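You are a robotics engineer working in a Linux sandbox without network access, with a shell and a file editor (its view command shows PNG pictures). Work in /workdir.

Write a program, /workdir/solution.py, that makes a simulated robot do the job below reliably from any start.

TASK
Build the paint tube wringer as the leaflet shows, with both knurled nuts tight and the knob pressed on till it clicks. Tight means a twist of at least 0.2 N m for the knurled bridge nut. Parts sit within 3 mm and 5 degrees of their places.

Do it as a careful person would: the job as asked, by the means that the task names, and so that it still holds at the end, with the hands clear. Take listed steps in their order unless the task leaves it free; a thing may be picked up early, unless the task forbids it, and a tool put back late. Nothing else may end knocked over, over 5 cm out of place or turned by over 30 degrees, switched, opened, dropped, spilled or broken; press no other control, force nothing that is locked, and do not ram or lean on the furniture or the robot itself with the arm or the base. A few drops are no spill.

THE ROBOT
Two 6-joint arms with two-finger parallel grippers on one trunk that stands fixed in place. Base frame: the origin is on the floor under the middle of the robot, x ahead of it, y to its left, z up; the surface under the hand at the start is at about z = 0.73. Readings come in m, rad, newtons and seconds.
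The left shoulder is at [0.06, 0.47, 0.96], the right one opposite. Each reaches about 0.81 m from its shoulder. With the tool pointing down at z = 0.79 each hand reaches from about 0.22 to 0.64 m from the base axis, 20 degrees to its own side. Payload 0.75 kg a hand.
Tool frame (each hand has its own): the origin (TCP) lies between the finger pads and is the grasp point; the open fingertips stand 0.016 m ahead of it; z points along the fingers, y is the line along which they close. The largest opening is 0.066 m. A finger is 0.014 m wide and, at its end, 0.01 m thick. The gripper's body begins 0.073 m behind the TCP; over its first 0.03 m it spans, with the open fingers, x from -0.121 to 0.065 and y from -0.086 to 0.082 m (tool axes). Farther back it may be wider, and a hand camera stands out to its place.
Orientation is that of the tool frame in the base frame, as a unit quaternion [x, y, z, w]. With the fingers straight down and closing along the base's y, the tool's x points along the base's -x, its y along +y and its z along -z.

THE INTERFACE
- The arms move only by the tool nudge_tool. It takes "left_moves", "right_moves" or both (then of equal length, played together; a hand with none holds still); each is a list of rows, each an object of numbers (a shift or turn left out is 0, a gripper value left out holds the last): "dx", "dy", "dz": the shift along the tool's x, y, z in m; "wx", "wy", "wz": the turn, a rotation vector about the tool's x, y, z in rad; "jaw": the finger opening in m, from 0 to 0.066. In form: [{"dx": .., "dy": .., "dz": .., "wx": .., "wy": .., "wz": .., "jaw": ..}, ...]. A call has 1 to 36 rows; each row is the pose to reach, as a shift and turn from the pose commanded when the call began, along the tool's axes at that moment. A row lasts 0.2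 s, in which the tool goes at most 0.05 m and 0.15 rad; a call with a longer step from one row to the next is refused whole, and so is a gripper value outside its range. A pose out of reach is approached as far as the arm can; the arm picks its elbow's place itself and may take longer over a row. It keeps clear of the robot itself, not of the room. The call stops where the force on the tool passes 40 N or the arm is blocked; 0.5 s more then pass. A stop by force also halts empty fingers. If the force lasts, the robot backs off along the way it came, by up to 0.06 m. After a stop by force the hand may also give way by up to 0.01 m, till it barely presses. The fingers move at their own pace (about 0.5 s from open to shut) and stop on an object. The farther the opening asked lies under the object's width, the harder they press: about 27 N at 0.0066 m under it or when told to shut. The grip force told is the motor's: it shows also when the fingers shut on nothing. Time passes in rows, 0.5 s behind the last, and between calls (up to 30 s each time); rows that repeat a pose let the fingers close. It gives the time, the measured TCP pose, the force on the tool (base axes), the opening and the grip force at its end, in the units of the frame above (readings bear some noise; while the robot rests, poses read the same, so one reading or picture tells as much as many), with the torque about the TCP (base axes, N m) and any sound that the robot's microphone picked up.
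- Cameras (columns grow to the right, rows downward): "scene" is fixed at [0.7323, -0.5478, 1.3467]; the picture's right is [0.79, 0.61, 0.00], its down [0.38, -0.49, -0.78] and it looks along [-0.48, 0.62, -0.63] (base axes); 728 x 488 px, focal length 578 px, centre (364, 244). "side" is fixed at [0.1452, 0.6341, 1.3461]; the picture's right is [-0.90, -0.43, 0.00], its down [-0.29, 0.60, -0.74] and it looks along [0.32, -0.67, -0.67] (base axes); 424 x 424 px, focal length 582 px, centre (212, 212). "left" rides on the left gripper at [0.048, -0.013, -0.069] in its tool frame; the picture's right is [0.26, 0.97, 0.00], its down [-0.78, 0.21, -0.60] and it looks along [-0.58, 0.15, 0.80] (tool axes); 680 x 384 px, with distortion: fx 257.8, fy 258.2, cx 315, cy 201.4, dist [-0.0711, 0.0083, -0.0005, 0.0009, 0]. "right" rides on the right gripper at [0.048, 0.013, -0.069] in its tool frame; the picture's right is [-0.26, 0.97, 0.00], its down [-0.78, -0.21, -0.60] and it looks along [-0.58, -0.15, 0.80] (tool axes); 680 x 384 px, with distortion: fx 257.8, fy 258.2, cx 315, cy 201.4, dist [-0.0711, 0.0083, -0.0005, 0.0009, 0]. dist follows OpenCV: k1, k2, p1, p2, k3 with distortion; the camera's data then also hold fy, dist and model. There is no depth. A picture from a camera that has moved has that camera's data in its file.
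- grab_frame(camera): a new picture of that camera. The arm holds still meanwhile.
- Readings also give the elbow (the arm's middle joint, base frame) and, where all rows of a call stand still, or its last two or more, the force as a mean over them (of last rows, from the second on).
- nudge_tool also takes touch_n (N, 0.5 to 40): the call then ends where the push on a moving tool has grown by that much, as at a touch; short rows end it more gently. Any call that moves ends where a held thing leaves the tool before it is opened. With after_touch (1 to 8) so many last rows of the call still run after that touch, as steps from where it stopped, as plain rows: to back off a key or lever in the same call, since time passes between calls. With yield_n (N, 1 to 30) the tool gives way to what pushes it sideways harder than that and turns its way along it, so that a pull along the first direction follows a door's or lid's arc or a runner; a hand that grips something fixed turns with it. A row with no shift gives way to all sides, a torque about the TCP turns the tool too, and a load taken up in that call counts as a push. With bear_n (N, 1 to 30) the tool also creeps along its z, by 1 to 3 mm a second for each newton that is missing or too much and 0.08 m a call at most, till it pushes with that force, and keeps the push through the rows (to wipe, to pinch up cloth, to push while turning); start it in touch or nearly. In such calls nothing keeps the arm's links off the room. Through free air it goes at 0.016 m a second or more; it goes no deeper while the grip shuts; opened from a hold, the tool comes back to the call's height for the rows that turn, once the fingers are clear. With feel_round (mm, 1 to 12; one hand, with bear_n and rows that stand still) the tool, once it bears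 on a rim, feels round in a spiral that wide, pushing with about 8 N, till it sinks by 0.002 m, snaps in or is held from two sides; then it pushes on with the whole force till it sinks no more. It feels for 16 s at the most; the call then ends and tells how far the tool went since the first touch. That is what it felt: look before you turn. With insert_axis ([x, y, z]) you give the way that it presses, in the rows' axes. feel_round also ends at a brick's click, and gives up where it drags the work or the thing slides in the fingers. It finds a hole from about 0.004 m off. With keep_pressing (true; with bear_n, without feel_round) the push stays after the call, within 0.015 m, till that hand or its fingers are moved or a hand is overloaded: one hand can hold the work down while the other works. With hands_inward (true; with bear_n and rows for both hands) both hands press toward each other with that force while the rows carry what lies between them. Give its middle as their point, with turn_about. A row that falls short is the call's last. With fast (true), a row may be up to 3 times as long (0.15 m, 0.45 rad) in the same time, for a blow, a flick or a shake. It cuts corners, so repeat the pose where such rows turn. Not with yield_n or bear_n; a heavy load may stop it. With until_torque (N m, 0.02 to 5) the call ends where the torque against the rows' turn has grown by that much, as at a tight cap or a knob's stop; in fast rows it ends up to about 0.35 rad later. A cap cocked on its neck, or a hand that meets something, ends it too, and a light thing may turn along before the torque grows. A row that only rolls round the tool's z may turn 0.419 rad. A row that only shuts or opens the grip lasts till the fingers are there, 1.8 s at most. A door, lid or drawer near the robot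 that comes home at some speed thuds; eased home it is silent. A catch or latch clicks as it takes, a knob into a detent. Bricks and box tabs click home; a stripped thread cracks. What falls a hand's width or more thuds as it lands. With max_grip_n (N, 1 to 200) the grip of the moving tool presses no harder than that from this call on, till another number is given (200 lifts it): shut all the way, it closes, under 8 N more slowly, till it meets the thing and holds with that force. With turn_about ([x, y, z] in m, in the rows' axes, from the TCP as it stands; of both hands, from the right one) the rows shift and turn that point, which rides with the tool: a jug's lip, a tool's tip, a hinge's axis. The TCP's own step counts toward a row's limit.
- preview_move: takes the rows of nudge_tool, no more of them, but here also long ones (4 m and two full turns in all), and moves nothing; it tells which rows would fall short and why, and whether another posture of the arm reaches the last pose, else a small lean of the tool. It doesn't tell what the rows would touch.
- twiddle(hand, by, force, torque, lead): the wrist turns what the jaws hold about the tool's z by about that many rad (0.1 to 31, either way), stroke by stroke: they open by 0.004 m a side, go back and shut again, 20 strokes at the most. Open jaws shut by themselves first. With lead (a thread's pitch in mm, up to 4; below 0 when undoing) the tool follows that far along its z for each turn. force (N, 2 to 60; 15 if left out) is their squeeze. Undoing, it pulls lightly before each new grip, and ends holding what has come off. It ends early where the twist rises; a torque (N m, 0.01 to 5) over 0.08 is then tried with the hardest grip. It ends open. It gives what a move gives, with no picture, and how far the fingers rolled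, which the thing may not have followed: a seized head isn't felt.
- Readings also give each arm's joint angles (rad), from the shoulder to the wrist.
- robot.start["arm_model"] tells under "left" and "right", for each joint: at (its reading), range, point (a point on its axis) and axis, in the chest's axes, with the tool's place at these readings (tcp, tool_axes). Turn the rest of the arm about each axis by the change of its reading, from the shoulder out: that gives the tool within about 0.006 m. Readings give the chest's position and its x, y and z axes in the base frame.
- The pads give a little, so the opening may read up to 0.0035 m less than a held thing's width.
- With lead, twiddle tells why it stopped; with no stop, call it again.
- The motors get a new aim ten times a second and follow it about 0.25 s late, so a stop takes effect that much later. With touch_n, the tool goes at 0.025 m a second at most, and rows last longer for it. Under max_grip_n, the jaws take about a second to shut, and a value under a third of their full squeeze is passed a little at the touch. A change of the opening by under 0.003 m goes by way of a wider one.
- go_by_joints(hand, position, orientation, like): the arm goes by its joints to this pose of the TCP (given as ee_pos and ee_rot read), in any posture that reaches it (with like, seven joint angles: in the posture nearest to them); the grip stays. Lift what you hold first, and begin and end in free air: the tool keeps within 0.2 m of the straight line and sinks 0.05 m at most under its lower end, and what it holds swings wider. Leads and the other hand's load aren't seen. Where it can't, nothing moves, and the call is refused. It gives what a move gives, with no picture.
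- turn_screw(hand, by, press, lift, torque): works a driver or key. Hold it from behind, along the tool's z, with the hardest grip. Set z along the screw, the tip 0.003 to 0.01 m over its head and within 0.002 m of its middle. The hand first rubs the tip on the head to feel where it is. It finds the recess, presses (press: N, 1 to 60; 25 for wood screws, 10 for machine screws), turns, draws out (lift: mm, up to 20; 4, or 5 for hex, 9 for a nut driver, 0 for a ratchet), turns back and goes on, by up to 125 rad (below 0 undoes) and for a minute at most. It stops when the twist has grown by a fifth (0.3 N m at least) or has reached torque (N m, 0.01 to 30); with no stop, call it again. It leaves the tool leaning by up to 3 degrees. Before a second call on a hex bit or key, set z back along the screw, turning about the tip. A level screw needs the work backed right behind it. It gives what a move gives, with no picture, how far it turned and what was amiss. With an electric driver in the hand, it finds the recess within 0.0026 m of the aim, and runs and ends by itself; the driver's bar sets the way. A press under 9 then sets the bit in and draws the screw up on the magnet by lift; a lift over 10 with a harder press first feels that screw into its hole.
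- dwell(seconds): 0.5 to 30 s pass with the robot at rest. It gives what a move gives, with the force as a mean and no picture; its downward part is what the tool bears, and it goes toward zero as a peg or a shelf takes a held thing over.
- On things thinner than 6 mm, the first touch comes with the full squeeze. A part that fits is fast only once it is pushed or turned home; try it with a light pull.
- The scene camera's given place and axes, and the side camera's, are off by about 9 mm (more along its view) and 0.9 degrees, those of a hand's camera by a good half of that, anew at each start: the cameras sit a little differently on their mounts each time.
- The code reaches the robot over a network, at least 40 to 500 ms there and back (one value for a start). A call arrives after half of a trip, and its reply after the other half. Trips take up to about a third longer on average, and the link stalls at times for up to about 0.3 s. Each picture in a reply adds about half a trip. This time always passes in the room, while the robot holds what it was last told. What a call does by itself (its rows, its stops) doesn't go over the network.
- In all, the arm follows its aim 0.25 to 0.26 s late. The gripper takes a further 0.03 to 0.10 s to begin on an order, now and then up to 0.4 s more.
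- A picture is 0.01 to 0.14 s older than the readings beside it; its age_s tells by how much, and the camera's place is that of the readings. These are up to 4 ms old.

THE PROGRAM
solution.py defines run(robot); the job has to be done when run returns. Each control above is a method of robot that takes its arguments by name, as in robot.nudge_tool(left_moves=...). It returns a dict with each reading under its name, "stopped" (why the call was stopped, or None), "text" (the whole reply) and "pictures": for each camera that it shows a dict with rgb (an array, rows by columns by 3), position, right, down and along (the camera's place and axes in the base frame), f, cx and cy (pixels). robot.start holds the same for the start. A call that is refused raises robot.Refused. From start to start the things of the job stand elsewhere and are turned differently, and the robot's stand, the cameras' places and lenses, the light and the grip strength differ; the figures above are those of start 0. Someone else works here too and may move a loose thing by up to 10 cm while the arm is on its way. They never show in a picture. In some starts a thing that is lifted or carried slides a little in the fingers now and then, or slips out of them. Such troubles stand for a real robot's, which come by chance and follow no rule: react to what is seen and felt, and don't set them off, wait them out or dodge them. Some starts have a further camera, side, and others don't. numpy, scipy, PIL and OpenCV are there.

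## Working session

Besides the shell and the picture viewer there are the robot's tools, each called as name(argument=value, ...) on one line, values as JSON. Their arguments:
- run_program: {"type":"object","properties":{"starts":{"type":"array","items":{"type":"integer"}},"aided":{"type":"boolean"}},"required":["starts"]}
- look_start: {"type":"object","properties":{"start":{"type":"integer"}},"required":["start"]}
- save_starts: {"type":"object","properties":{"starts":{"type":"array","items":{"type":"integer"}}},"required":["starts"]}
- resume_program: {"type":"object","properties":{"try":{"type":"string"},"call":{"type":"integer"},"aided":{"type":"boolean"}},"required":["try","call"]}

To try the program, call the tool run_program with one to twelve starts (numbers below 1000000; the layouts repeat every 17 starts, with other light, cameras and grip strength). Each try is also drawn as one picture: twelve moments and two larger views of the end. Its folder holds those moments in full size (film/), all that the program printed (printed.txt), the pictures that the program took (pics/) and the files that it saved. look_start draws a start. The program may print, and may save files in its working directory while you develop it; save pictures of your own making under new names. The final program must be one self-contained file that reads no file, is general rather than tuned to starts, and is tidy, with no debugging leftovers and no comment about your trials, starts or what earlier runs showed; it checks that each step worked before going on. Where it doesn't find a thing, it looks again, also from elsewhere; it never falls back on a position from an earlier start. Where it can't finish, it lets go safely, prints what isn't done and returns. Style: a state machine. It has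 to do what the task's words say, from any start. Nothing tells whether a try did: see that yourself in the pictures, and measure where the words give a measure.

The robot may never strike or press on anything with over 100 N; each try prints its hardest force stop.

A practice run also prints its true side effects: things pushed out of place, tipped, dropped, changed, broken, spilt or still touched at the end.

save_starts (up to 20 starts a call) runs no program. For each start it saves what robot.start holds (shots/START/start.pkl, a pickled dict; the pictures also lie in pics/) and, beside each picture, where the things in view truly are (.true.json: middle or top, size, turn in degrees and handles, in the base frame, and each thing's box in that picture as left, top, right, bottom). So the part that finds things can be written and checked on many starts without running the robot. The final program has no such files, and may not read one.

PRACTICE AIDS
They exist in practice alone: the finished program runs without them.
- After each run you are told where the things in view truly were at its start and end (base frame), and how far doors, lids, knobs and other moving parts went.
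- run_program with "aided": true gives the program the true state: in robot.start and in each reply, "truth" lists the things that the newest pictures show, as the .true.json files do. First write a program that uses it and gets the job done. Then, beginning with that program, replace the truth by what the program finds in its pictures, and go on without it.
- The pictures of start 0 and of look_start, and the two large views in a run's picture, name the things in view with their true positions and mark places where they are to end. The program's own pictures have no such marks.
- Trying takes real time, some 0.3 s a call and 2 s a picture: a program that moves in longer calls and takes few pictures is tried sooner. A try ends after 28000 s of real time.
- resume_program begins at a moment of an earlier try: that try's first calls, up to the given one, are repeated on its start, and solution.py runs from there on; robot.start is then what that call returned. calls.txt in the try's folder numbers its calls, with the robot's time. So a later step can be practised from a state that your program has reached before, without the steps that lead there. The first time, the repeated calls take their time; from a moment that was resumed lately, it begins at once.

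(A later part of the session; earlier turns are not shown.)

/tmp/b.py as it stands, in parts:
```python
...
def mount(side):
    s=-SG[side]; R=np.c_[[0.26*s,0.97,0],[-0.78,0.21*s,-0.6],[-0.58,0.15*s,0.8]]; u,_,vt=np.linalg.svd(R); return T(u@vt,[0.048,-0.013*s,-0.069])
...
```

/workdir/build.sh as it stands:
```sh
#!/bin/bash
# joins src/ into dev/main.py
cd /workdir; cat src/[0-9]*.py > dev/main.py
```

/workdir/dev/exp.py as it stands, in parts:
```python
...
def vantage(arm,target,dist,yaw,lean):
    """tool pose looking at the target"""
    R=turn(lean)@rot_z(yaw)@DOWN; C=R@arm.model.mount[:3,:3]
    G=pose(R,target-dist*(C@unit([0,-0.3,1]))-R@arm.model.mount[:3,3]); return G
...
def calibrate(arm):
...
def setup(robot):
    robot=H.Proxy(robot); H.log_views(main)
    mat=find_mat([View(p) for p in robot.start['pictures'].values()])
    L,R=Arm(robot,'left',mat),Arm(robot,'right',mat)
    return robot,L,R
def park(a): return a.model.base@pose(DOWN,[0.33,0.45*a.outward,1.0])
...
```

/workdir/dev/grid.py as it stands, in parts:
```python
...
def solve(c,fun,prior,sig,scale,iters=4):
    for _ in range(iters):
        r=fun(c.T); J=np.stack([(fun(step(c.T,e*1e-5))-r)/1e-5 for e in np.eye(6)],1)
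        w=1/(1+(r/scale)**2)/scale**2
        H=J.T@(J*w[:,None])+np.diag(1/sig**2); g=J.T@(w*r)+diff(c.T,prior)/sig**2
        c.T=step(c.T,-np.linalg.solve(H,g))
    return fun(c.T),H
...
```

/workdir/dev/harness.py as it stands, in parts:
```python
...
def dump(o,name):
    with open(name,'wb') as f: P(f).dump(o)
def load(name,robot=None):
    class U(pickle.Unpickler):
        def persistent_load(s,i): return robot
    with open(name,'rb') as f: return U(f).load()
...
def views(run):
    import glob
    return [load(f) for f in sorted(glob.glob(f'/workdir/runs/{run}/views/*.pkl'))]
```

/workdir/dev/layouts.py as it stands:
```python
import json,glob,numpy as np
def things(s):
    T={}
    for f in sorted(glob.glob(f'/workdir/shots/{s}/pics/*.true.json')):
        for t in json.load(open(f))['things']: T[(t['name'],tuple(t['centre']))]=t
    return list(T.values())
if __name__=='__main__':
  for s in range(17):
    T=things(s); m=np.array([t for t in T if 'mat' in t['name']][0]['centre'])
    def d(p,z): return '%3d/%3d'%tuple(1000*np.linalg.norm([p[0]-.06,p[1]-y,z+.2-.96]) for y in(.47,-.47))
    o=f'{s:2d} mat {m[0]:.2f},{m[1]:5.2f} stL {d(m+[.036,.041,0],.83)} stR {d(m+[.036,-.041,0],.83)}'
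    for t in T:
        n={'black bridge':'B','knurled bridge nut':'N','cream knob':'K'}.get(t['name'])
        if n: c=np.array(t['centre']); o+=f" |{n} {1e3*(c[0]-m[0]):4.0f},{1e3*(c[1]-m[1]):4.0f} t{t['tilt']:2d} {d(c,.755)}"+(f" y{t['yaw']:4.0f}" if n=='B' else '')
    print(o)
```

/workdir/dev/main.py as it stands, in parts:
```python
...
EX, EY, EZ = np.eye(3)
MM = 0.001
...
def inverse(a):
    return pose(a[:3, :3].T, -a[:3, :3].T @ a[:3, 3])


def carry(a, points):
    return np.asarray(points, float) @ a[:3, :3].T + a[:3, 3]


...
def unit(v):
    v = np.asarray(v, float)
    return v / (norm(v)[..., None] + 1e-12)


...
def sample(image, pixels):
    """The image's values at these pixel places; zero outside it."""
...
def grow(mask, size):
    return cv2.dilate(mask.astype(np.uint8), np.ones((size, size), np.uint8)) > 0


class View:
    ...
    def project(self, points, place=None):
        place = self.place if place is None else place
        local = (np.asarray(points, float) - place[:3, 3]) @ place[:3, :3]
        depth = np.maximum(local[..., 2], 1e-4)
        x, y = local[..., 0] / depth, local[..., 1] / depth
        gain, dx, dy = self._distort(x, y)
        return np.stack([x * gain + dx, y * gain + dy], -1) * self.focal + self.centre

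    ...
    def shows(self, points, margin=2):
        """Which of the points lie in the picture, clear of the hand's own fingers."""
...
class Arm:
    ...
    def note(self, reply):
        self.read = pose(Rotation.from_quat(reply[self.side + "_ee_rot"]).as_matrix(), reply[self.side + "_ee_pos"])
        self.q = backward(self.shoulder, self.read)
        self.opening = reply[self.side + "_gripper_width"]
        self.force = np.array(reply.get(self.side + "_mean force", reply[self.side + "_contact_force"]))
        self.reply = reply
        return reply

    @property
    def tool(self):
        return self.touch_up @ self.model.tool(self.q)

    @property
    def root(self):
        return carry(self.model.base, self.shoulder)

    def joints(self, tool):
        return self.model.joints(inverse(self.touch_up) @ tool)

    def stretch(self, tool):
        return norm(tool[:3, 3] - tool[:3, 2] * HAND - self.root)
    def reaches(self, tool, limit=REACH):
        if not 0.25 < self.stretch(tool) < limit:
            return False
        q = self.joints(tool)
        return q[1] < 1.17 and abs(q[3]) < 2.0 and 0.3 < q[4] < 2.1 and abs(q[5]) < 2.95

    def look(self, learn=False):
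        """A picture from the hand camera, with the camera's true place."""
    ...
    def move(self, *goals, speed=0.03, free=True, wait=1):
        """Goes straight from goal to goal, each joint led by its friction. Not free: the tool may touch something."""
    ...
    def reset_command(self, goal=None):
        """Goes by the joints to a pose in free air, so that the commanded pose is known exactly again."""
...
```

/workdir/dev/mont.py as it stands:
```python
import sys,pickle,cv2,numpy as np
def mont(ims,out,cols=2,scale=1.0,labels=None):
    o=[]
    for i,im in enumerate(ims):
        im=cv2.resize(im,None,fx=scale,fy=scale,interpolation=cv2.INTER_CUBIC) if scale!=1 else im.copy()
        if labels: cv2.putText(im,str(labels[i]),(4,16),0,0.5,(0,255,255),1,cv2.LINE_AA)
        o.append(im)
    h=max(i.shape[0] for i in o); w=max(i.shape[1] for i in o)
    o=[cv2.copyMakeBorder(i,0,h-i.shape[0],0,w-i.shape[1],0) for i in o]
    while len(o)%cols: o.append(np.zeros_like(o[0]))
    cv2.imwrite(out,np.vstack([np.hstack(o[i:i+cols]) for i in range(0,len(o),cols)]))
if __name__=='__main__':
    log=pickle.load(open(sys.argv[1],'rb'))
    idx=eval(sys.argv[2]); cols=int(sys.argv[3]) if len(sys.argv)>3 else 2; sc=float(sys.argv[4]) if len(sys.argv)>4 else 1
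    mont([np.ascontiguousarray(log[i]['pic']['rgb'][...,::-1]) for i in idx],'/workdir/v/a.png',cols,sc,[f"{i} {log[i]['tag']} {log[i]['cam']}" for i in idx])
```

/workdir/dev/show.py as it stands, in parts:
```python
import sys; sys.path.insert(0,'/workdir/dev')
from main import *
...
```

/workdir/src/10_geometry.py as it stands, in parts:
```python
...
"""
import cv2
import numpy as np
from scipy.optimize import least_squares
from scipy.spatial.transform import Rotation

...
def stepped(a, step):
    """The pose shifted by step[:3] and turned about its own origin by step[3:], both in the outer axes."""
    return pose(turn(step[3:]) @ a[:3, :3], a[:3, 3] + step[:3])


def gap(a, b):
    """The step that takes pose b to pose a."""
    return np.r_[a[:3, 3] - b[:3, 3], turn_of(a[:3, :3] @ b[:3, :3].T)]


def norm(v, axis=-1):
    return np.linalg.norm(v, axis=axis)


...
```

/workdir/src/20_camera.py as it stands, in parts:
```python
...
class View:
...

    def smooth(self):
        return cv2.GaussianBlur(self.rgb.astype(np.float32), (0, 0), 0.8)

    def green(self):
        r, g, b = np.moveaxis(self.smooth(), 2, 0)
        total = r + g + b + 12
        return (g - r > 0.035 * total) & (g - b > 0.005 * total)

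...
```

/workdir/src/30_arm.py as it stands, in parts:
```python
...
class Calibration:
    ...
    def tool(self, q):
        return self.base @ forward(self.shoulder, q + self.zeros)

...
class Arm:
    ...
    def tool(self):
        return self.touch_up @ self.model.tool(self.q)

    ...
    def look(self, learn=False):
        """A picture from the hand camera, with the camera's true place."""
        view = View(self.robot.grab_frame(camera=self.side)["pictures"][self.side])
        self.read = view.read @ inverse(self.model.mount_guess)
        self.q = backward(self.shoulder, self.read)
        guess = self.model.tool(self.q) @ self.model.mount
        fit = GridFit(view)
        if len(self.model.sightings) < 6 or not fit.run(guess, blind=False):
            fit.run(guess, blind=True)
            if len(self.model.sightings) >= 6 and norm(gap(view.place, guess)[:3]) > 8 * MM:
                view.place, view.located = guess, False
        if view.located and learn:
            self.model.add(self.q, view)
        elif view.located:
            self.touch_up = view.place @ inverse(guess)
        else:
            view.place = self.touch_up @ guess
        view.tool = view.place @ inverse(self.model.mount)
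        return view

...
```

resume_program(try="006_start3", call=45)

```text
start 3: the program ran to its end; ended at 205 s after 44 calls; force stops 0; side effects: none; picture: runs/018_start3/film.png
truly, at the start (base frame, m): steel drive roller middle [0.28, 0.193, 0.753], turned 0.0 degrees; brass roller middle [0.38, 0.205, 0.753], turned 0.0 degrees; black bridge middle [0.46, 0.037, 0.745], turned 67.0 degrees; knurled bridge nut middle [0.214, -0.218, 0.745], turned -92.0 degrees; knurled bridge nut middle [0.303, -0.12, 0.745], turned 69.0 degrees; cream knob middle [0.397, -0.085, 0.749], turned -129.0 degrees; wringer frame middle [0.343, 0.03, 0.784], turned -90.0 degrees; wringer work mat middle [0.34, 0.03, 0.743], turned -90.0 degrees; wringer leaflet middle [0.637, 0.118, 0.863], turned -89.0 degrees
truly, at the end (base frame, m): steel drive roller middle [0.28, 0.193, 0.753], turned 0.0 degrees; brass roller middle [0.38, 0.205, 0.753], turned 0.0 degrees; black bridge middle [0.46, 0.037, 0.745], turned 67.0 degrees; knurled bridge nut middle [0.214, -0.218, 0.745], turned -92.0 degrees; knurled bridge nut middle [0.303, -0.12, 0.745], turned 69.0 degrees; cream knob middle [0.397, -0.085, 0.749], turned -129.0 degrees
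```

```bash
cd /workdir; cat > /tmp/t.py <<'E'
import sys; sys.path.insert(0,'/workdir/dev')
from exp import *
from mont import mont
out=H.load('runs/018_start3/out.pkl'); ims=[]
for (v,T,w,q,m),ax in zip(out,(0,1,1,0)):
    u=np.arange(-0.14,0.14,0.0005); z=np.arange(-0.24,0.03,0.0005)
    P=np.zeros((len(z),len(u),3)); P[...,ax]=u[None]; P[...,2]=z[:,None]
    im=sample(v.rgb,v.project(carry(T,P)))[...,::-1].copy(); im=(255*(im/255)**0.6).astype(np.uint8)
    for k in range(-14,14,2):
        x=int((k*0.01+0.14)/0.0005); cv2.line(im,(x,0),(x,len(z)),(0,255,255) if k==0 else (255,128,0),1); cv2.putText(im,str(k*10),(x+1,12),0,0.35,(0,0,255))
    for k in range(-24,3,2):
        y=int((k*0.01+0.24)/0.0005); cv2.line(im,(0,y),(len(u),y),(0,255,255) if k==0 else (255,128,0),1); cv2.putText(im,str(k*10),(1,y+12),0,0.35,(0,0,255))
    print(v.located,carry(inverse(T),v.place[:3,3]),w); ims.append(im)
mont(ims,'v/a.png',2)
E
python3 /tmp/t.py
```

```text
True [-0.    0.28 -0.09] 0.066
True [-0.28  0.   -0.1 ] 0.066
True [-0.28  0.   -0.08] 0.0
True [ 0.   -0.28 -0.09] 0.0199
```

View /workdir/v/a.png

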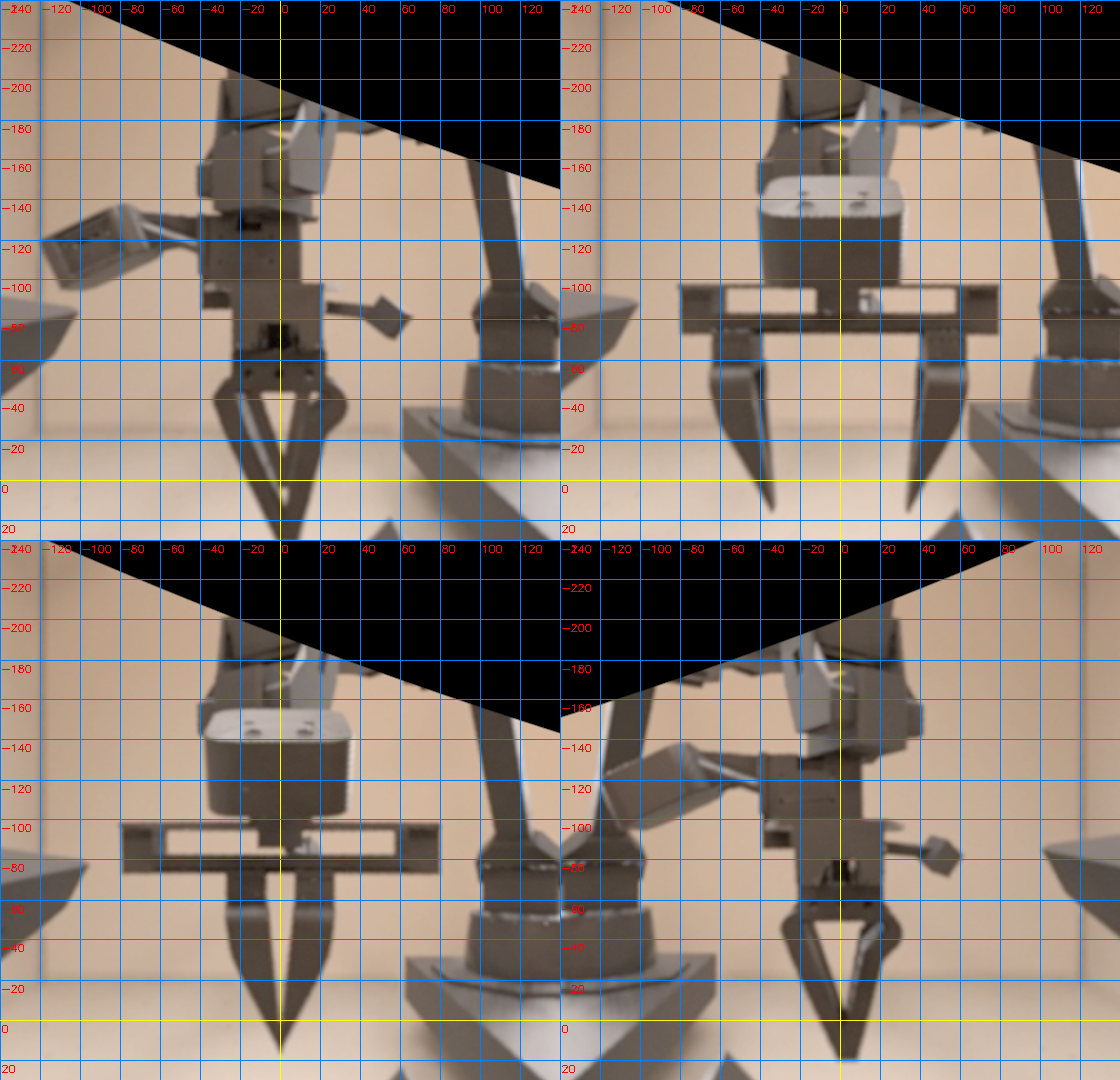

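```bash
cd /workdir; cat > /tmp/t.py <<'E'
import sys; sys.path.insert(0,'/workdir/dev')
from exp import *
from mont import mont
V=H.views('018_start3')[-8:]; ims=[]
RINGS=[(16,-1.5,8.5,0,2.5),(0,-8,12.5,1,9.5),(-20,-16,19.5,2.2,18.5),(-42,-27,29,3.5,26),(-52,-27,29,4,28),(-73,-22,23,5,28)]
for v in [V[0],V[2],V[5],V[7]]:
    im=(255*(v.rgb[...,::-1]/255)**0.6).astype(np.uint8).copy()
    for s in(-1,1):
        P=np.array([[[x,s*(y+v.opening*500),z] for x,y in((a,c),(b,c),(b,d),(a,d))] for z,a,b,c,d in RINGS])*MM
        for k,ring in enumerate(P):
            for e in [(ring[i],ring[(i+1)%4]) for i in range(4)]+([(ring[i],P[k+1][i]) for i in range(4)] if k<len(P)-1 else []):
                pts=np.linspace(*e,10); pts=pts[carry(inverse(v.mount),pts)[:,2]>0.004]
                if len(pts): cv2.polylines(im,[np.clip(v.project(pts,v.mount),-3000,3000).round().astype(np.int32)],False,(0,255,255),1)
    ims.append(im); print(v.opening,v.mount[:3,3]*1e3)
mont(ims,'v/a.png',2)
E
python3 /tmp/t.py
```

```text
0.0661 [ 56.57 -13.51 -71.49]
0.026 [ 56.57 -13.51 -71.49]
0.0459 [ 47.36   9.84 -72.11]
0.0 [ 47.36   9.84 -72.11]
```

View /workdir/v/a.png

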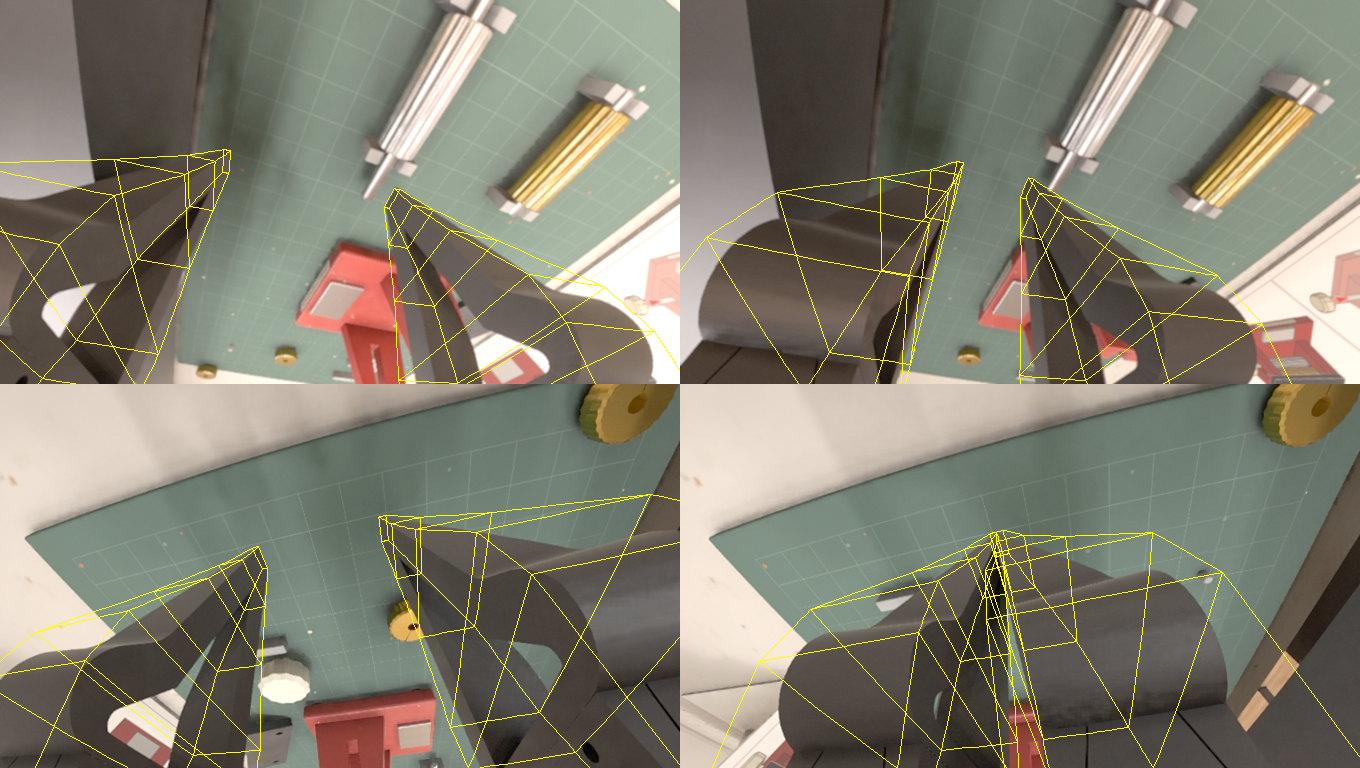

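```bash
cd /workdir; cat > solution.py <<'E'
import sys; sys.path.insert(0,'/workdir/dev')
from exp import *
import exp,io,contextlib
def extra(a):
    o=a.outward; az=np.arctan2(*(-a.root[1::-1]))
    for tx,ty,yaw in ((-0.07,0.2,0),(0.08,0.2,-40),(0.0,0.25,60),(0.09,0.03,-150)):
        for k in range(14):
            ax=np.cross(EZ,unit(a.root*[-1,-1,0]))
            G=vantage(a,np.array([tx,ty*o,0]),0.24,az+np.radians(yaw)*o,-ax*0.06*k)
            G[2,3]=max(G[2,3],0.135)
            if a.reaches(G,0.58): a.move(G,wait=2); v=a.look(learn=True); break
def run(robot):
    robot,L,R=setup(robot)
    for a in(L,R): a.reset_command()
    with contextlib.redirect_stdout(io.StringIO()):
        R.move(park(R)); calibrate(L); extra(L); L.move(park(L)); calibrate(R); extra(R); R.move(park(R))
    H.dump((L,R),f'state_{robot.n}.pkl'); print('calls',robot.n,len(L.model.sightings),len(R.model.sightings))
E
```

```text
(no output)
```

run_program(starts=[19,22,24,27,29,26])

```text
start 19: the program ran to its end; ended at 145 s after 60 calls; force stops 0; side effects: none; picture: runs/019_start19/film.png
truly, at the start (base frame, m): steel drive roller middle [0.43, 0.243, 0.753], turned 0.0 degrees; brass roller middle [0.53, 0.255, 0.753], turned 0.0 degrees; black bridge middle [0.395, -0.186, 0.738], turned -7.0 degrees; knurled bridge nut middle [0.596, 0.234, 0.745], turned -30.0 degrees; knurled bridge nut middle [0.346, -0.103, 0.745], turned 99.0 degrees; cream knob middle [0.637, -0.026, 0.749], turned 9.0 degrees; wringer frame middle [0.493, 0.08, 0.784], turned -90.0 degrees; wringer work mat middle [0.49, 0.08, 0.743], turned -90.0 degrees
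truly, at the end (base frame, m): steel drive roller middle [0.43, 0.243, 0.753], turned 0.0 degrees; brass roller middle [0.53, 0.255, 0.753], turned 0.0 degrees; black bridge middle [0.395, -0.186, 0.738], turned -7.0 degrees; knurled bridge nut middle [0.596, 0.234, 0.745], turned -30.0 degrees; knurled bridge nut middle [0.346, -0.103, 0.745], turned 99.0 degrees; cream knob middle [0.637, -0.026, 0.749], turned 9.0 degrees
calls 60 14 12

start 22: the program ran to its end; ended at 168 s after 63 calls; force stops 0; side effects: none; picture: runs/019_start22/film.png
truly, at the start (base frame, m): steel drive roller middle [0.28, 0.293, 0.753], turned 0.0 degrees; brass roller middle [0.38, 0.305, 0.753], turned 0.0 degrees; black bridge middle [0.373, -0.01, 0.747], turned -79.0 degrees; knurled bridge nut middle [0.476, -0.028, 0.745], turned 47.0 degrees; knurled bridge nut middle [0.278, -0.016, 0.745], turned -6.0 degrees; cream knob middle [0.298, -0.143, 0.744], turned -23.0 degrees; wringer frame middle [0.343, 0.13, 0.784], turned -90.0 degrees; wringer work mat middle [0.34, 0.13, 0.743], turned -90.0 degrees; wringer leaflet middle [0.652, 0.098, 0.863], turned -96.0 degrees
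truly, at the end (base frame, m): steel drive roller middle [0.28, 0.293, 0.753], turned 0.0 degrees; brass roller middle [0.38, 0.305, 0.753], turned 0.0 degrees; black bridge middle [0.373, -0.01, 0.747], turned -79.0 degrees; knurled bridge nut middle [0.476, -0.028, 0.745], turned 47.0 degrees; knurled bridge nut middle [0.278, -0.016, 0.745], turned -6.0 degrees; cream knob middle [0.298, -0.143, 0.744], turned -23.0 degrees; wringer frame middle [0.343, 0.13, 0.784], turned -90.0 degrees; wringer work mat middle [0.34, 0.13, 0.743], turned -90.0 degrees
calls 63 14 13

start 24: the program ran to its end; ended at 165 s after 64 calls; force stops 0; side effects: none; picture: runs/019_start24/film.png
truly, at the start (base frame, m): steel drive roller middle [0.379, 0.093, 0.753], turned 0.0 degrees; brass roller middle [0.479, 0.105, 0.753], turned 0.0 degrees; black bridge middle [0.461, -0.232, 0.747], turned -80.0 degrees; knurled bridge nut middle [0.475, -0.336, 0.741], turned -36.0 degrees; knurled bridge nut middle [0.587, -0.089, 0.745], turned -122.0 degrees; cream knob middle [0.31, -0.27, 0.749], turned 89.0 degrees; wringer frame middle [0.443, -0.07, 0.784], turned -90.0 degrees; wringer work mat middle [0.44, -0.07, 0.743], turned -90.0 degrees; wringer leaflet middle [0.747, -0.117, 0.863], turned -92.0 degrees
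truly, at the end (base frame, m): steel drive roller middle [0.379, 0.093, 0.753], turned 0.0 degrees; brass roller middle [0.479, 0.105, 0.753], turned 0.0 degrees; black bridge middle [0.461, -0.232, 0.747], turned -80.0 degrees; knurled bridge nut middle [0.475, -0.336, 0.741], turned -36.0 degrees; knurled bridge nut middle [0.587, -0.089, 0.745], turned -122.0 degrees; cream knob middle [0.31, -0.27, 0.749], turned 89.0 degrees
calls 64 14 14

start 27: the program ran to its end; ended at 140 s after 58 calls; force stops 0; side effects: none; picture: runs/019_start27/film.png
truly, at the start (base frame, m): steel drive roller middle [0.43, 0.343, 0.753], turned 0.0 degrees; brass roller middle [0.53, 0.355, 0.753], turned 0.0 degrees; black bridge middle [0.508, 0.063, 0.745], turned -180.0 degrees; knurled bridge nut middle [0.579, 0.142, 0.745], turned -96.0 degrees; knurled bridge nut middle [0.507, -0.114, 0.737], turned 44.0 degrees; cream knob middle [0.424, -0.121, 0.741], turned 114.0 degrees; wringer frame middle [0.493, 0.18, 0.784], turned -90.0 degrees; wringer work mat middle [0.49, 0.18, 0.743], turned -90.0 degrees
truly, at the end (base frame, m): steel drive roller middle [0.43, 0.343, 0.753], turned 0.0 degrees; brass roller middle [0.53, 0.355, 0.753], turned 0.0 degrees; black bridge middle [0.508, 0.063, 0.745], turned -180.0 degrees; knurled bridge nut middle [0.579, 0.142, 0.745], turned -96.0 degrees; knurled bridge nut middle [0.507, -0.114, 0.737], turned 44.0 degrees; cream knob middle [0.424, -0.121, 0.741], turned 114.0 degrees; wringer frame middle [0.493, 0.18, 0.784], turned -90.0 degrees; wringer work mat middle [0.49, 0.18, 0.743], turned -90.0 degrees
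calls 58 13 12

start 29: the program ran to its end; ended at 157 s after 64 calls; force stops 0; side effects: none; picture: runs/019_start29/film.png
truly, at the start (base frame, m): steel drive roller middle [0.38, 0.243, 0.753], turned 0.0 degrees; brass roller middle [0.48, 0.255, 0.753], turned 0.0 degrees; black bridge middle [0.579, 0.029, 0.745], turned 89.0 degrees; knurled bridge nut middle [0.556, 0.238, 0.745], turned 107.0 degrees; knurled bridge nut middle [0.339, -0.135, 0.745], turned 161.0 degrees; cream knob middle [0.384, -0.251, 0.741], turned -108.0 degrees; wringer frame middle [0.443, 0.08, 0.784], turned -90.0 degrees; wringer work mat middle [0.44, 0.08, 0.743], turned -90.0 degrees; wringer leaflet middle [0.76, 0.154, 0.863], turned -86.0 degrees
truly, at the end (base frame, m): steel drive roller middle [0.38, 0.243, 0.753], turned 0.0 degrees; brass roller middle [0.48, 0.255, 0.753], turned 0.0 degrees; black bridge middle [0.579, 0.029, 0.745], turned 89.0 degrees; knurled bridge nut middle [0.556, 0.238, 0.745], turned 107.0 degrees; knurled bridge nut middle [0.339, -0.135, 0.745], turned 161.0 degrees; cream knob middle [0.384, -0.251, 0.741], turned -108.0 degrees
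calls 64 14 14

start 26: the program ran to its end; ended at 135 s after 58 calls; force stops 0; side effects: none; picture: runs/019_start26/film.png
truly, at the start (base frame, m): steel drive roller middle [0.43, 0.343, 0.753], turned 0.0 degrees; brass roller middle [0.53, 0.355, 0.753], turned 0.0 degrees; black bridge middle [0.575, -0.037, 0.745], turned -164.0 degrees; knurled bridge nut middle [0.643, 0.254, 0.745], turned 104.0 degrees; knurled bridge nut middle [0.455, -0.068, 0.745], turned 31.0 degrees; cream knob middle [0.371, -0.073, 0.749], turned -129.0 degrees; wringer frame middle [0.493, 0.18, 0.784], turned -90.0 degrees; wringer work mat middle [0.49, 0.18, 0.743], turned -90.0 degrees
truly, at the end (base frame, m): steel drive roller middle [0.43, 0.343, 0.753], turned 0.0 degrees; brass roller middle [0.53, 0.355, 0.753], turned 0.0 degrees; black bridge middle [0.575, -0.037, 0.745], turned -164.0 degrees; knurled bridge nut middle [0.643, 0.254, 0.745], turned 104.0 degrees; knurled bridge nut middle [0.455, -0.068, 0.745], turned 31.0 degrees; cream knob middle [0.371, -0.073, 0.749], turned -129.0 degrees; wringer frame middle [0.493, 0.18, 0.784], turned -90.0 degrees; wringer work mat middle [0.49, 0.18, 0.743], turned -90.0 degrees
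calls 58 14 12
```

```bash
cd /workdir; cat > src/25_shapes.py <<'E'
# ---------------------------------------------------------------------------------------------- shapes

def block(xs, ys, zs):
    return np.array([[x, y, z] for x in xs for y in ys for z in zs], float)


def ring(radius, height, sides=24, at=(0, 0)):
    angles = np.arange(sides) * 2 * np.pi / sides
    return np.c_[at[0] + radius * np.cos(angles), at[1] + radius * np.sin(angles), np.full(sides, height)]


def rod(*rings, sides=24, at=(0, 0)):
    """A round body along z from (radius, height) pairs."""
    return np.concatenate([ring(radius, height, sides, at) for radius, height in rings])


def prism(outline, ys):
    return np.array([[x, y, z] for x, z in outline for y in ys], float)


FINGER = [(16, -1.5, 8.5, 0, 2.5), (0, -8, 12.5, 1, 9.5), (-20, -16, 19.5, 2.2, 18.5), (-42, -27, 29, 3.5, 26),
          (-52, -27, 29, 4, 28), (-73, -22, 23, 5, 28)]


def finger(opening, side):
    """A finger's cross-sections in the tool's frame, from its tip back."""
    return np.array([[[x, side * (y + opening / MM / 2), z] for x, y in ((a, c), (b, c), (b, d), (a, d))]
                     for z, a, b, c, d in FINGER]) * MM


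def finger_mask(view, mount, opening):
    mask = np.zeros((view.height, view.width), np.uint8)
    for side in (-1, 1):
        sections = finger(opening, side)
        for near, far in zip(sections, sections[1:]):
            points = np.linspace(near, far, 8).reshape(-1, 3)
            points = points[unit(points - mount[:3, 3]) @ mount[:3, 2] > 0.2]
            if len(points) > 2:
                cv2.fillConvexPoly(mask, cv2.convexHull(view.project(points, mount).round().astype(np.int32)), 1)
    return grow(mask, 5)


class Shape:
    """A rigid thing as a union of convex bodies (corner points in mm), with points along its edges."""

    def __init__(self, bodies, holes=(), step=2.0):
        self.bodies = [np.asarray(body, float) * MM for body in bodies]
        self.planes, rows = [], []
        for body in self.bodies:
            hull = ConvexHull(body)
            self.planes.append(np.unique(hull.equations.round(6), axis=0))
            for i, j in ((i, j) for i, beside in enumerate(hull.neighbors) for j in beside if i < j):
                one, other = hull.equations[[i, j], :3]
                if one @ other < 0.9995:
                    a, b = body[np.intersect1d(hull.simplices[i], hull.simplices[j])]
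                    count = max(1, round(norm(b - a) / MM / step))
                    rows += [[a + (b - a) * (k + 0.5) / count, unit(b - a), one, other] for k in range(count)]
        sharp = [one @ other < 0.8 for _, _, one, other in rows]
        for points, facing in holes:
            tangents = unit(np.roll(points, -1, 0) - np.roll(points, 1, 0))
            rows += [[point * MM, tangent, facing, facing] for point, tangent in zip(points, tangents)]
            sharp += [True] * len(points)
        self.points, self.tangents, self.one, self.other = np.moveaxis(np.array(rows), 1, 0)
        self.sharp = np.array(sharp)
        self.corners = np.concatenate(self.bodies)
        self.middle = (self.corners.min(0) + self.corners.max(0)) / 2
        self.radius = norm(self.corners - self.middle).max()

    def hides(self, place, eye, points):
        """Which of the points lie behind this thing, as seen from the eye."""
        eye, points = carry(inverse(place), eye), carry(inverse(place), points)
        hidden = np.zeros(len(points), bool)
        near = np.nonzero(norm(np.cross(unit(points - eye), self.middle - eye)) < self.radius)[0]
        for planes in self.planes if len(near) else ():
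            start, rate = planes[:, :3] @ eye + planes[:, 3] + 0.15 * MM, (points[near] - eye) @ planes[:, :3].T
            cut = -start / np.where(np.abs(rate) < 1e-12, 1e-12, rate)
            hidden[near] |= np.where(rate < 0, cut, 0).max(1).clip(0) < np.where(rate >= 0, cut, 1).min(1).clip(max=1)
        return hidden

    def edges(self, place, view, others=()):
        """The edge points that the view shows, their directions, and which of them belong to the outline."""
        eye = view.place[:3, 3]
        sight = carry(inverse(place), eye) - self.points
        one, other = (sight * self.one).sum(1) > 0, (sight * self.other).sum(1) > 0
        index = np.nonzero((one != other) | (one & self.sharp))[0]
        index = index[view.shows(carry(place, self.points[index]), 6)]
        for shape, where in [(self, place), *others]:
            index = index[~shape.hides(where, eye, carry(place, self.points[index]))]
        return carry(place, self.points[index]), self.tangents[index] @ place[:3, :3].T, (one != other)[index]


E
python3 - <<'E'
import re
s=open('src/10_geometry.py').read()
s=s.replace("from scipy.spatial.transform","from scipy.spatial import ConvexHull\nfrom scipy.spatial.transform")
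open('src/10_geometry.py','w').write(s)
s=open('src/30_arm.py').read()
s=s.replace("""        guess = self.model.tool(self.q) @ self.model.mount
""","""        view.fingers = finger_mask(view, self.model.mount, self.opening)
        guess = self.model.tool(self.q) @ self.model.mount
""")
open('src/30_arm.py','w').write(s)
E
./build.sh; cat > dev/data.py <<'E'
import sys; sys.path.insert(0,'/workdir/dev')
from exp import *
from mont import mont
import layouts,glob
def load(run):
    V=H.views(run)
    for v in V: v.fingers=finger_mask(v,v.mount,v.opening)
    return V
def true_things(s):
    T=layouts.things(s%17); m=np.array([t for t in T if 'mat' in t['name']][0]['centre']); m[2]=0.738
    return [(t['name'],np.array(t['centre'])-m,t) for t in T]
E
cat > /tmp/t.py <<'E'
import sys; sys.path.insert(0,'/workdir/dev')
from data import *
import warnings; warnings.simplefilter('ignore')
ims=[]
for s in (19,22,24,27,29,26):
    V=[v for v in load(f'019_start{s}') if v.located]
    xs=np.arange(0.26,-0.26,-0.0015); ys=np.arange(0.36,-0.42,-0.0015)
    P=np.stack(np.meshgrid(xs,ys,[0.008],indexing='ij'),-1)[:,:,0]
    S=np.array([np.where((v.shows(P)&(unit(v.place[:3,3]-P)[...,2]>0.6))[...,None],sample(v.rgb,v.project(P)),np.nan).astype(np.float32) for v in V])
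    ims.append(np.nan_to_num(np.nanmedian(S,0))[...,::-1].astype(np.uint8).copy())
mont(ims,'v/a.png',3,1,(19,22,24,27,29,26))
E
python3 /tmp/t.py
```

```text
(no output)
```

View /workdir/v/a.png

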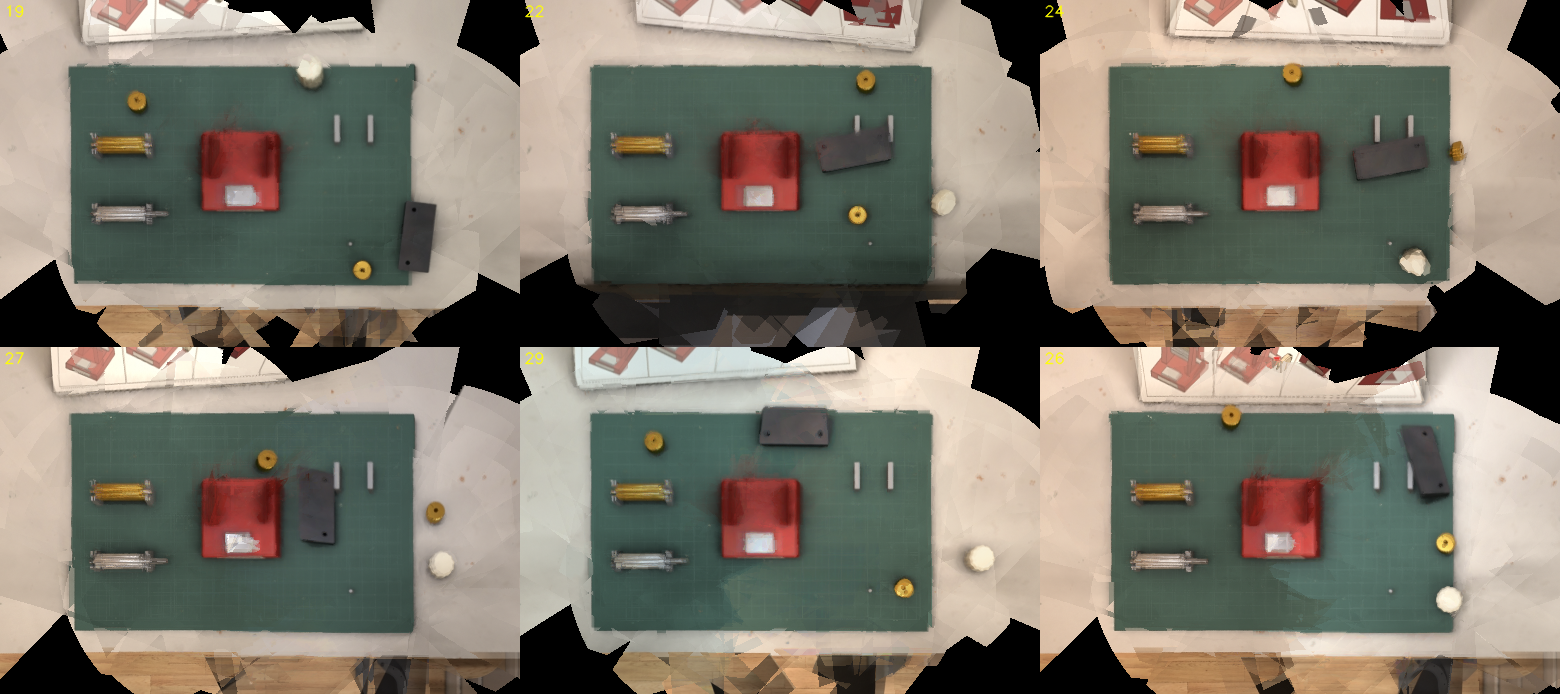

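```bash
cd /workdir; cat >> src/25_shapes.py <<'E'
COLOUR_MIX = np.array([[1, 1, 1], [2.5, -2.5, 0], [1, 1, -2]]).T / 3
CLEAR_EDGE = 0.06


def edge_peaks(view, points, tangents, span):
    """For each model point: its pixel, the direction across its edge, and the colour steps along that line."""
    pixels = view.project(points)
    along = unit(view.project(points + 0.1 * MM * tangents) - pixels)
    across = along[:, ::-1] * [-1, 1]
    steps = np.arange(-span - 1, span + 1.01, 0.5)
    probe = pixels[:, None, None] + steps[:, None, None] * across[:, None, None] + np.c_[[-1.2, 0, 1.2]] * along[:, None, None]
    colours = sample(view.soft, probe).mean(2)
    change = norm((colours[:, 2:] - colours[:, :-2]) @ COLOUR_MIX) / (colours.mean((1, 2))[:, None] + 25)
    a, b, c = change[:, :-2], change[:, 1:-1], change[:, 2:]
    offsets = steps[2:-2] + 0.25 * np.clip((a - c) / np.minimum(a - 2 * b + c, -1e-9), -1, 1)
    strength = np.where((b > a) & (b >= c), b ** 2 / (b ** 2 + CLEAR_EDGE ** 2), 0)
    return pixels, across, offsets, strength * (0.5 + 0.5 * b / (change.max(1, keepdims=True) + 1e-9))


def fit(shape, guess, views, spread, others=(), spans=(8, 4, 3)):
    """Moves the shape onto the pictures' edges. The spread (six deviations in the outer axes, or their
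    covariance) tells how far from the guess it may be. Gives the pose and a score from 0 to 1."""
    spread = np.asarray(spread, float)
    trust = np.linalg.inv(np.diag(spread ** 2) if spread.ndim == 1 else spread)
    place, score = guess, 0.0
    for span in spans:
        slopes, offsets, strengths = [], [], []
        for view in views:
            points, tangents, _ = shape.edges(place, view, others)
            if len(points):
                pixels, across, offset, strength = edge_peaks(view, points, tangents, span)
                slope = np.stack([((view.project(points + 1e-5 * e) - pixels) * across).sum(1) for e in np.eye(3)], 1) / 1e-5
                slopes.append(np.c_[slope, np.cross(points - place[:3, 3], slope)])
                offsets.append(offset)
                strengths.append(strength)
        if sum(map(len, slopes)) < 12:
            return place, 0.0
        slope, offset, strength = map(np.concatenate, (slopes, offsets, strengths))
        step, away = np.zeros(6), gap(place, guess)
        for width in np.geomspace(span / 2.5, max(0.6, span / 7), 7):
            miss = offset - (slope @ step)[:, None]
            belief = strength * np.exp(-(miss / width) ** 2 / 2)
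            belief /= belief.sum(1, keepdims=True) + 0.15
            weight = 0.5 / max(1, width) ** 2
            step += np.linalg.solve(weight * slope.T @ (slope * belief.sum(1)[:, None]) + trust,
                                    weight * slope.T @ (belief * miss).sum(1) - trust @ (away + step))
        place = stepped(place, step)
        score = (strength * np.exp(-(offset - (slope @ step)[:, None]) ** 2 / 2)).max(1).mean()
    return place, score


E
python3 - <<'E'
s=open('src/20_camera.py').read()
s=s.replace("""    def smooth(self):
        return cv2.GaussianBlur(self.rgb.astype(np.float32), (0, 0), 0.8)

""","""    @property
    def soft(self):
        return cv2.GaussianBlur(self.rgb.astype(np.float32), (0, 0), 0.7)

""").replace("self.smooth()","self.soft")
s=s.replace("    @property\n    def soft","    @cached_property\n    def soft")
open('src/20_camera.py','w').write(s)
s=open('src/10_geometry.py').read()
s=s.replace("import cv2\n","from functools import cached_property\n\nimport cv2\n")
open('src/10_geometry.py','w').write(s)
E
./build.sh; cat >> dev/data.py <<'E'
def overlay(v,items,size=(340,260),zoom=None,centre=None,draw=True,gamma=0.7):
    sh,pl=items[0]; px=v.project(carry(pl,sh.corners)); c=(px.min(0)+px.max(0))/2 if centre is None else v.project(np.array(centre))
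    z=zoom or min(6,0.85*min(np.array(size)/(px.max(0)-px.min(0))))
    M=np.array([[z,0,size[0]/2-z*c[0]],[0,z,size[1]/2-z*c[1]]])
    im=cv2.warpAffine((255*(v.rgb[...,::-1]/255)**gamma).astype(np.uint8),M,size,flags=cv2.INTER_CUBIC)
    for k,(sh,pl) in enumerate(items if draw else []):
        P,T,o=sh.edges(pl,v,items[:k]+items[k+1:])
        for p,oo in zip(v.project(P)@M[:,:2].T+M[:,2],o): cv2.circle(im,tuple((p*8).round().astype(int)),6,(255,255,0) if oo else (0,255,0),-1,cv2.LINE_AA,3)
    return im
def refine(build,P,groups,free,iters=6,spread=None,span=4):
    """groups: [[pose, views, others]]; refines the named params together with the poses"""
    P=dict(P)
    for it in range(iters):
        sh=build(**P); V0=sh.corners
        # barycentric weights of samples
        W=np.zeros((len(sh.points),len(V0)))
        for i,(p,t) in enumerate(zip(sh.points,sh.tangents)):
            on=np.nonzero(norm(np.cross(V0-p,t))<2e-7)[0]; s=(V0[on]-p)@t
            if (s<0).any() and (s>0).any():
                a=on[s<0][s[s<0].argmax()]; b=on[s>0][s[s>0].argmin()]; sa,sb=s[s<0].max(),s[s>0].min(); W[i,a]=sb/(sb-sa); W[i,b]=-sa/(sb-sa)
        hole=W.sum(1)==0; D=[]
        for k in free:
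            s2=build(**{**P,k:P[k]+0.01}); d=W@(s2.corners-V0)/0.01
            if hole.any(): d[hole]=(s2.points[-hole.sum():]-sh.points[hole])/0.01
            D.append(d)
        D=np.array(D); N=np.eye(len(free))/1.5**2; g=np.zeros(len(free)); sc=[]
        for G in groups:
            sp=G[3] if len(G)>3 else spread
            G[0],s=fit(sh,G[0],G[1],sp,G[2],spans=(span,3)); sc.append(s); pl=G[0]; A=[];b=[];w=[]
            for v in G[1]:
                pts,tan,_=sh.edges(pl,v,G[2])
                if not len(pts): continue
                idx=np.array([norm(sh.points-p).argmin() for p in carry(inverse(pl),pts)])
                px,ac,off,st=edge_peaks(v,pts,tan,span)
                sl=np.stack([((v.project(pts+1e-5*e)-px)*ac).sum(1) for e in np.eye(3)],1)/1e-5
                width=1.6 if it<iters//2 else 0.9
                be=st*np.exp(-(off/width)**2/2); be/=be.sum(1,keepdims=True)+0.15
                A.append(np.c_[np.einsum('kij,ij->ik',D[:,idx]@pl[:3,:3].T,sl),sl,np.cross(pts-pl[:3,3],sl)]); b.append((be*off).sum(1)); w.append(be.sum(1))
            A,b,w=map(np.concatenate,(A,b,w)); n=len(free); Hh=A.T@(A*w[:,None]); gg=A.T@b
            Hp=Hh[n:,n:]+np.diag(1/np.array(sp)**2); K=Hh[:n,n:]@np.linalg.inv(Hp)
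            N+=Hh[:n,:n]-K@Hh[n:,:n]; g+=gg[:n]-K@gg[n:]
        d=np.linalg.solve(N,g)
        for k,x in zip(free,d): P[k]=round(P[k]+1.3*x,3)
    print('scores',np.array(sc)); print({k:(round(float(P[k]),2),round(float(s),2)) for k,s in zip(free,np.sqrt(np.diag(np.linalg.inv(N))))})
    return P
E
cat > dev/fr.py <<'E'
from data import *
def build(x0=-55,x1=60,hy=57.5,h=12,ch=1.5,yi=35,yo=47,yb=51,b0=-9,b1=52,t0=2,t1=46,zt=73,sx=20,sw=4.3,mw=6,mz=69,sz=34,stx=36,sty=41,stz=93,sr=3,p0=-50,p1=-20,py=26,pz=13):
    B=[np.r_[block((x0,x1),(-hy,hy),(0,h-ch)),block((x0+ch,x1-ch),(ch-hy,hy-ch),(h,))]]
    for s in (-1,1):
        ys=(s*yi,s*yo)
        B+=[prism([(b0,h),(sx-sw,h),(sx-sw,mz),(sx-mw,zt),(t0,zt)],ys),prism([(b1,h),(sx+sw,h),(sx+sw,mz),(sx+mw,zt),(t1,zt)],ys),block((sx-sw-1,sx+sw+1),ys,(h,sz))]
        B+=[rod((sr,zt),(sr,stz-1),(sr-1,stz),at=(stx,s*sty),sides=16)]
    B+=[prism([(b0,h),(b1,h),(t1,zt),(t0,zt)],(yo,yb)),block((p0,p1),(-py,py),(h,pz))]
    return Shape(B)
if __name__=='__main__':
    A=load('007_start3'); B=load('011_start3'); C=load('019_start22')
    sh=build(); V=[A[4],A[5],B[7],B[8],B[9],A[6]]
    mont([overlay(v,[(sh,np.eye(4))],size=(520,440)) for v in V],'/workdir/v/a.png',3)
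E
cd dev; python3 fr.py
```

```text
(no output)
```

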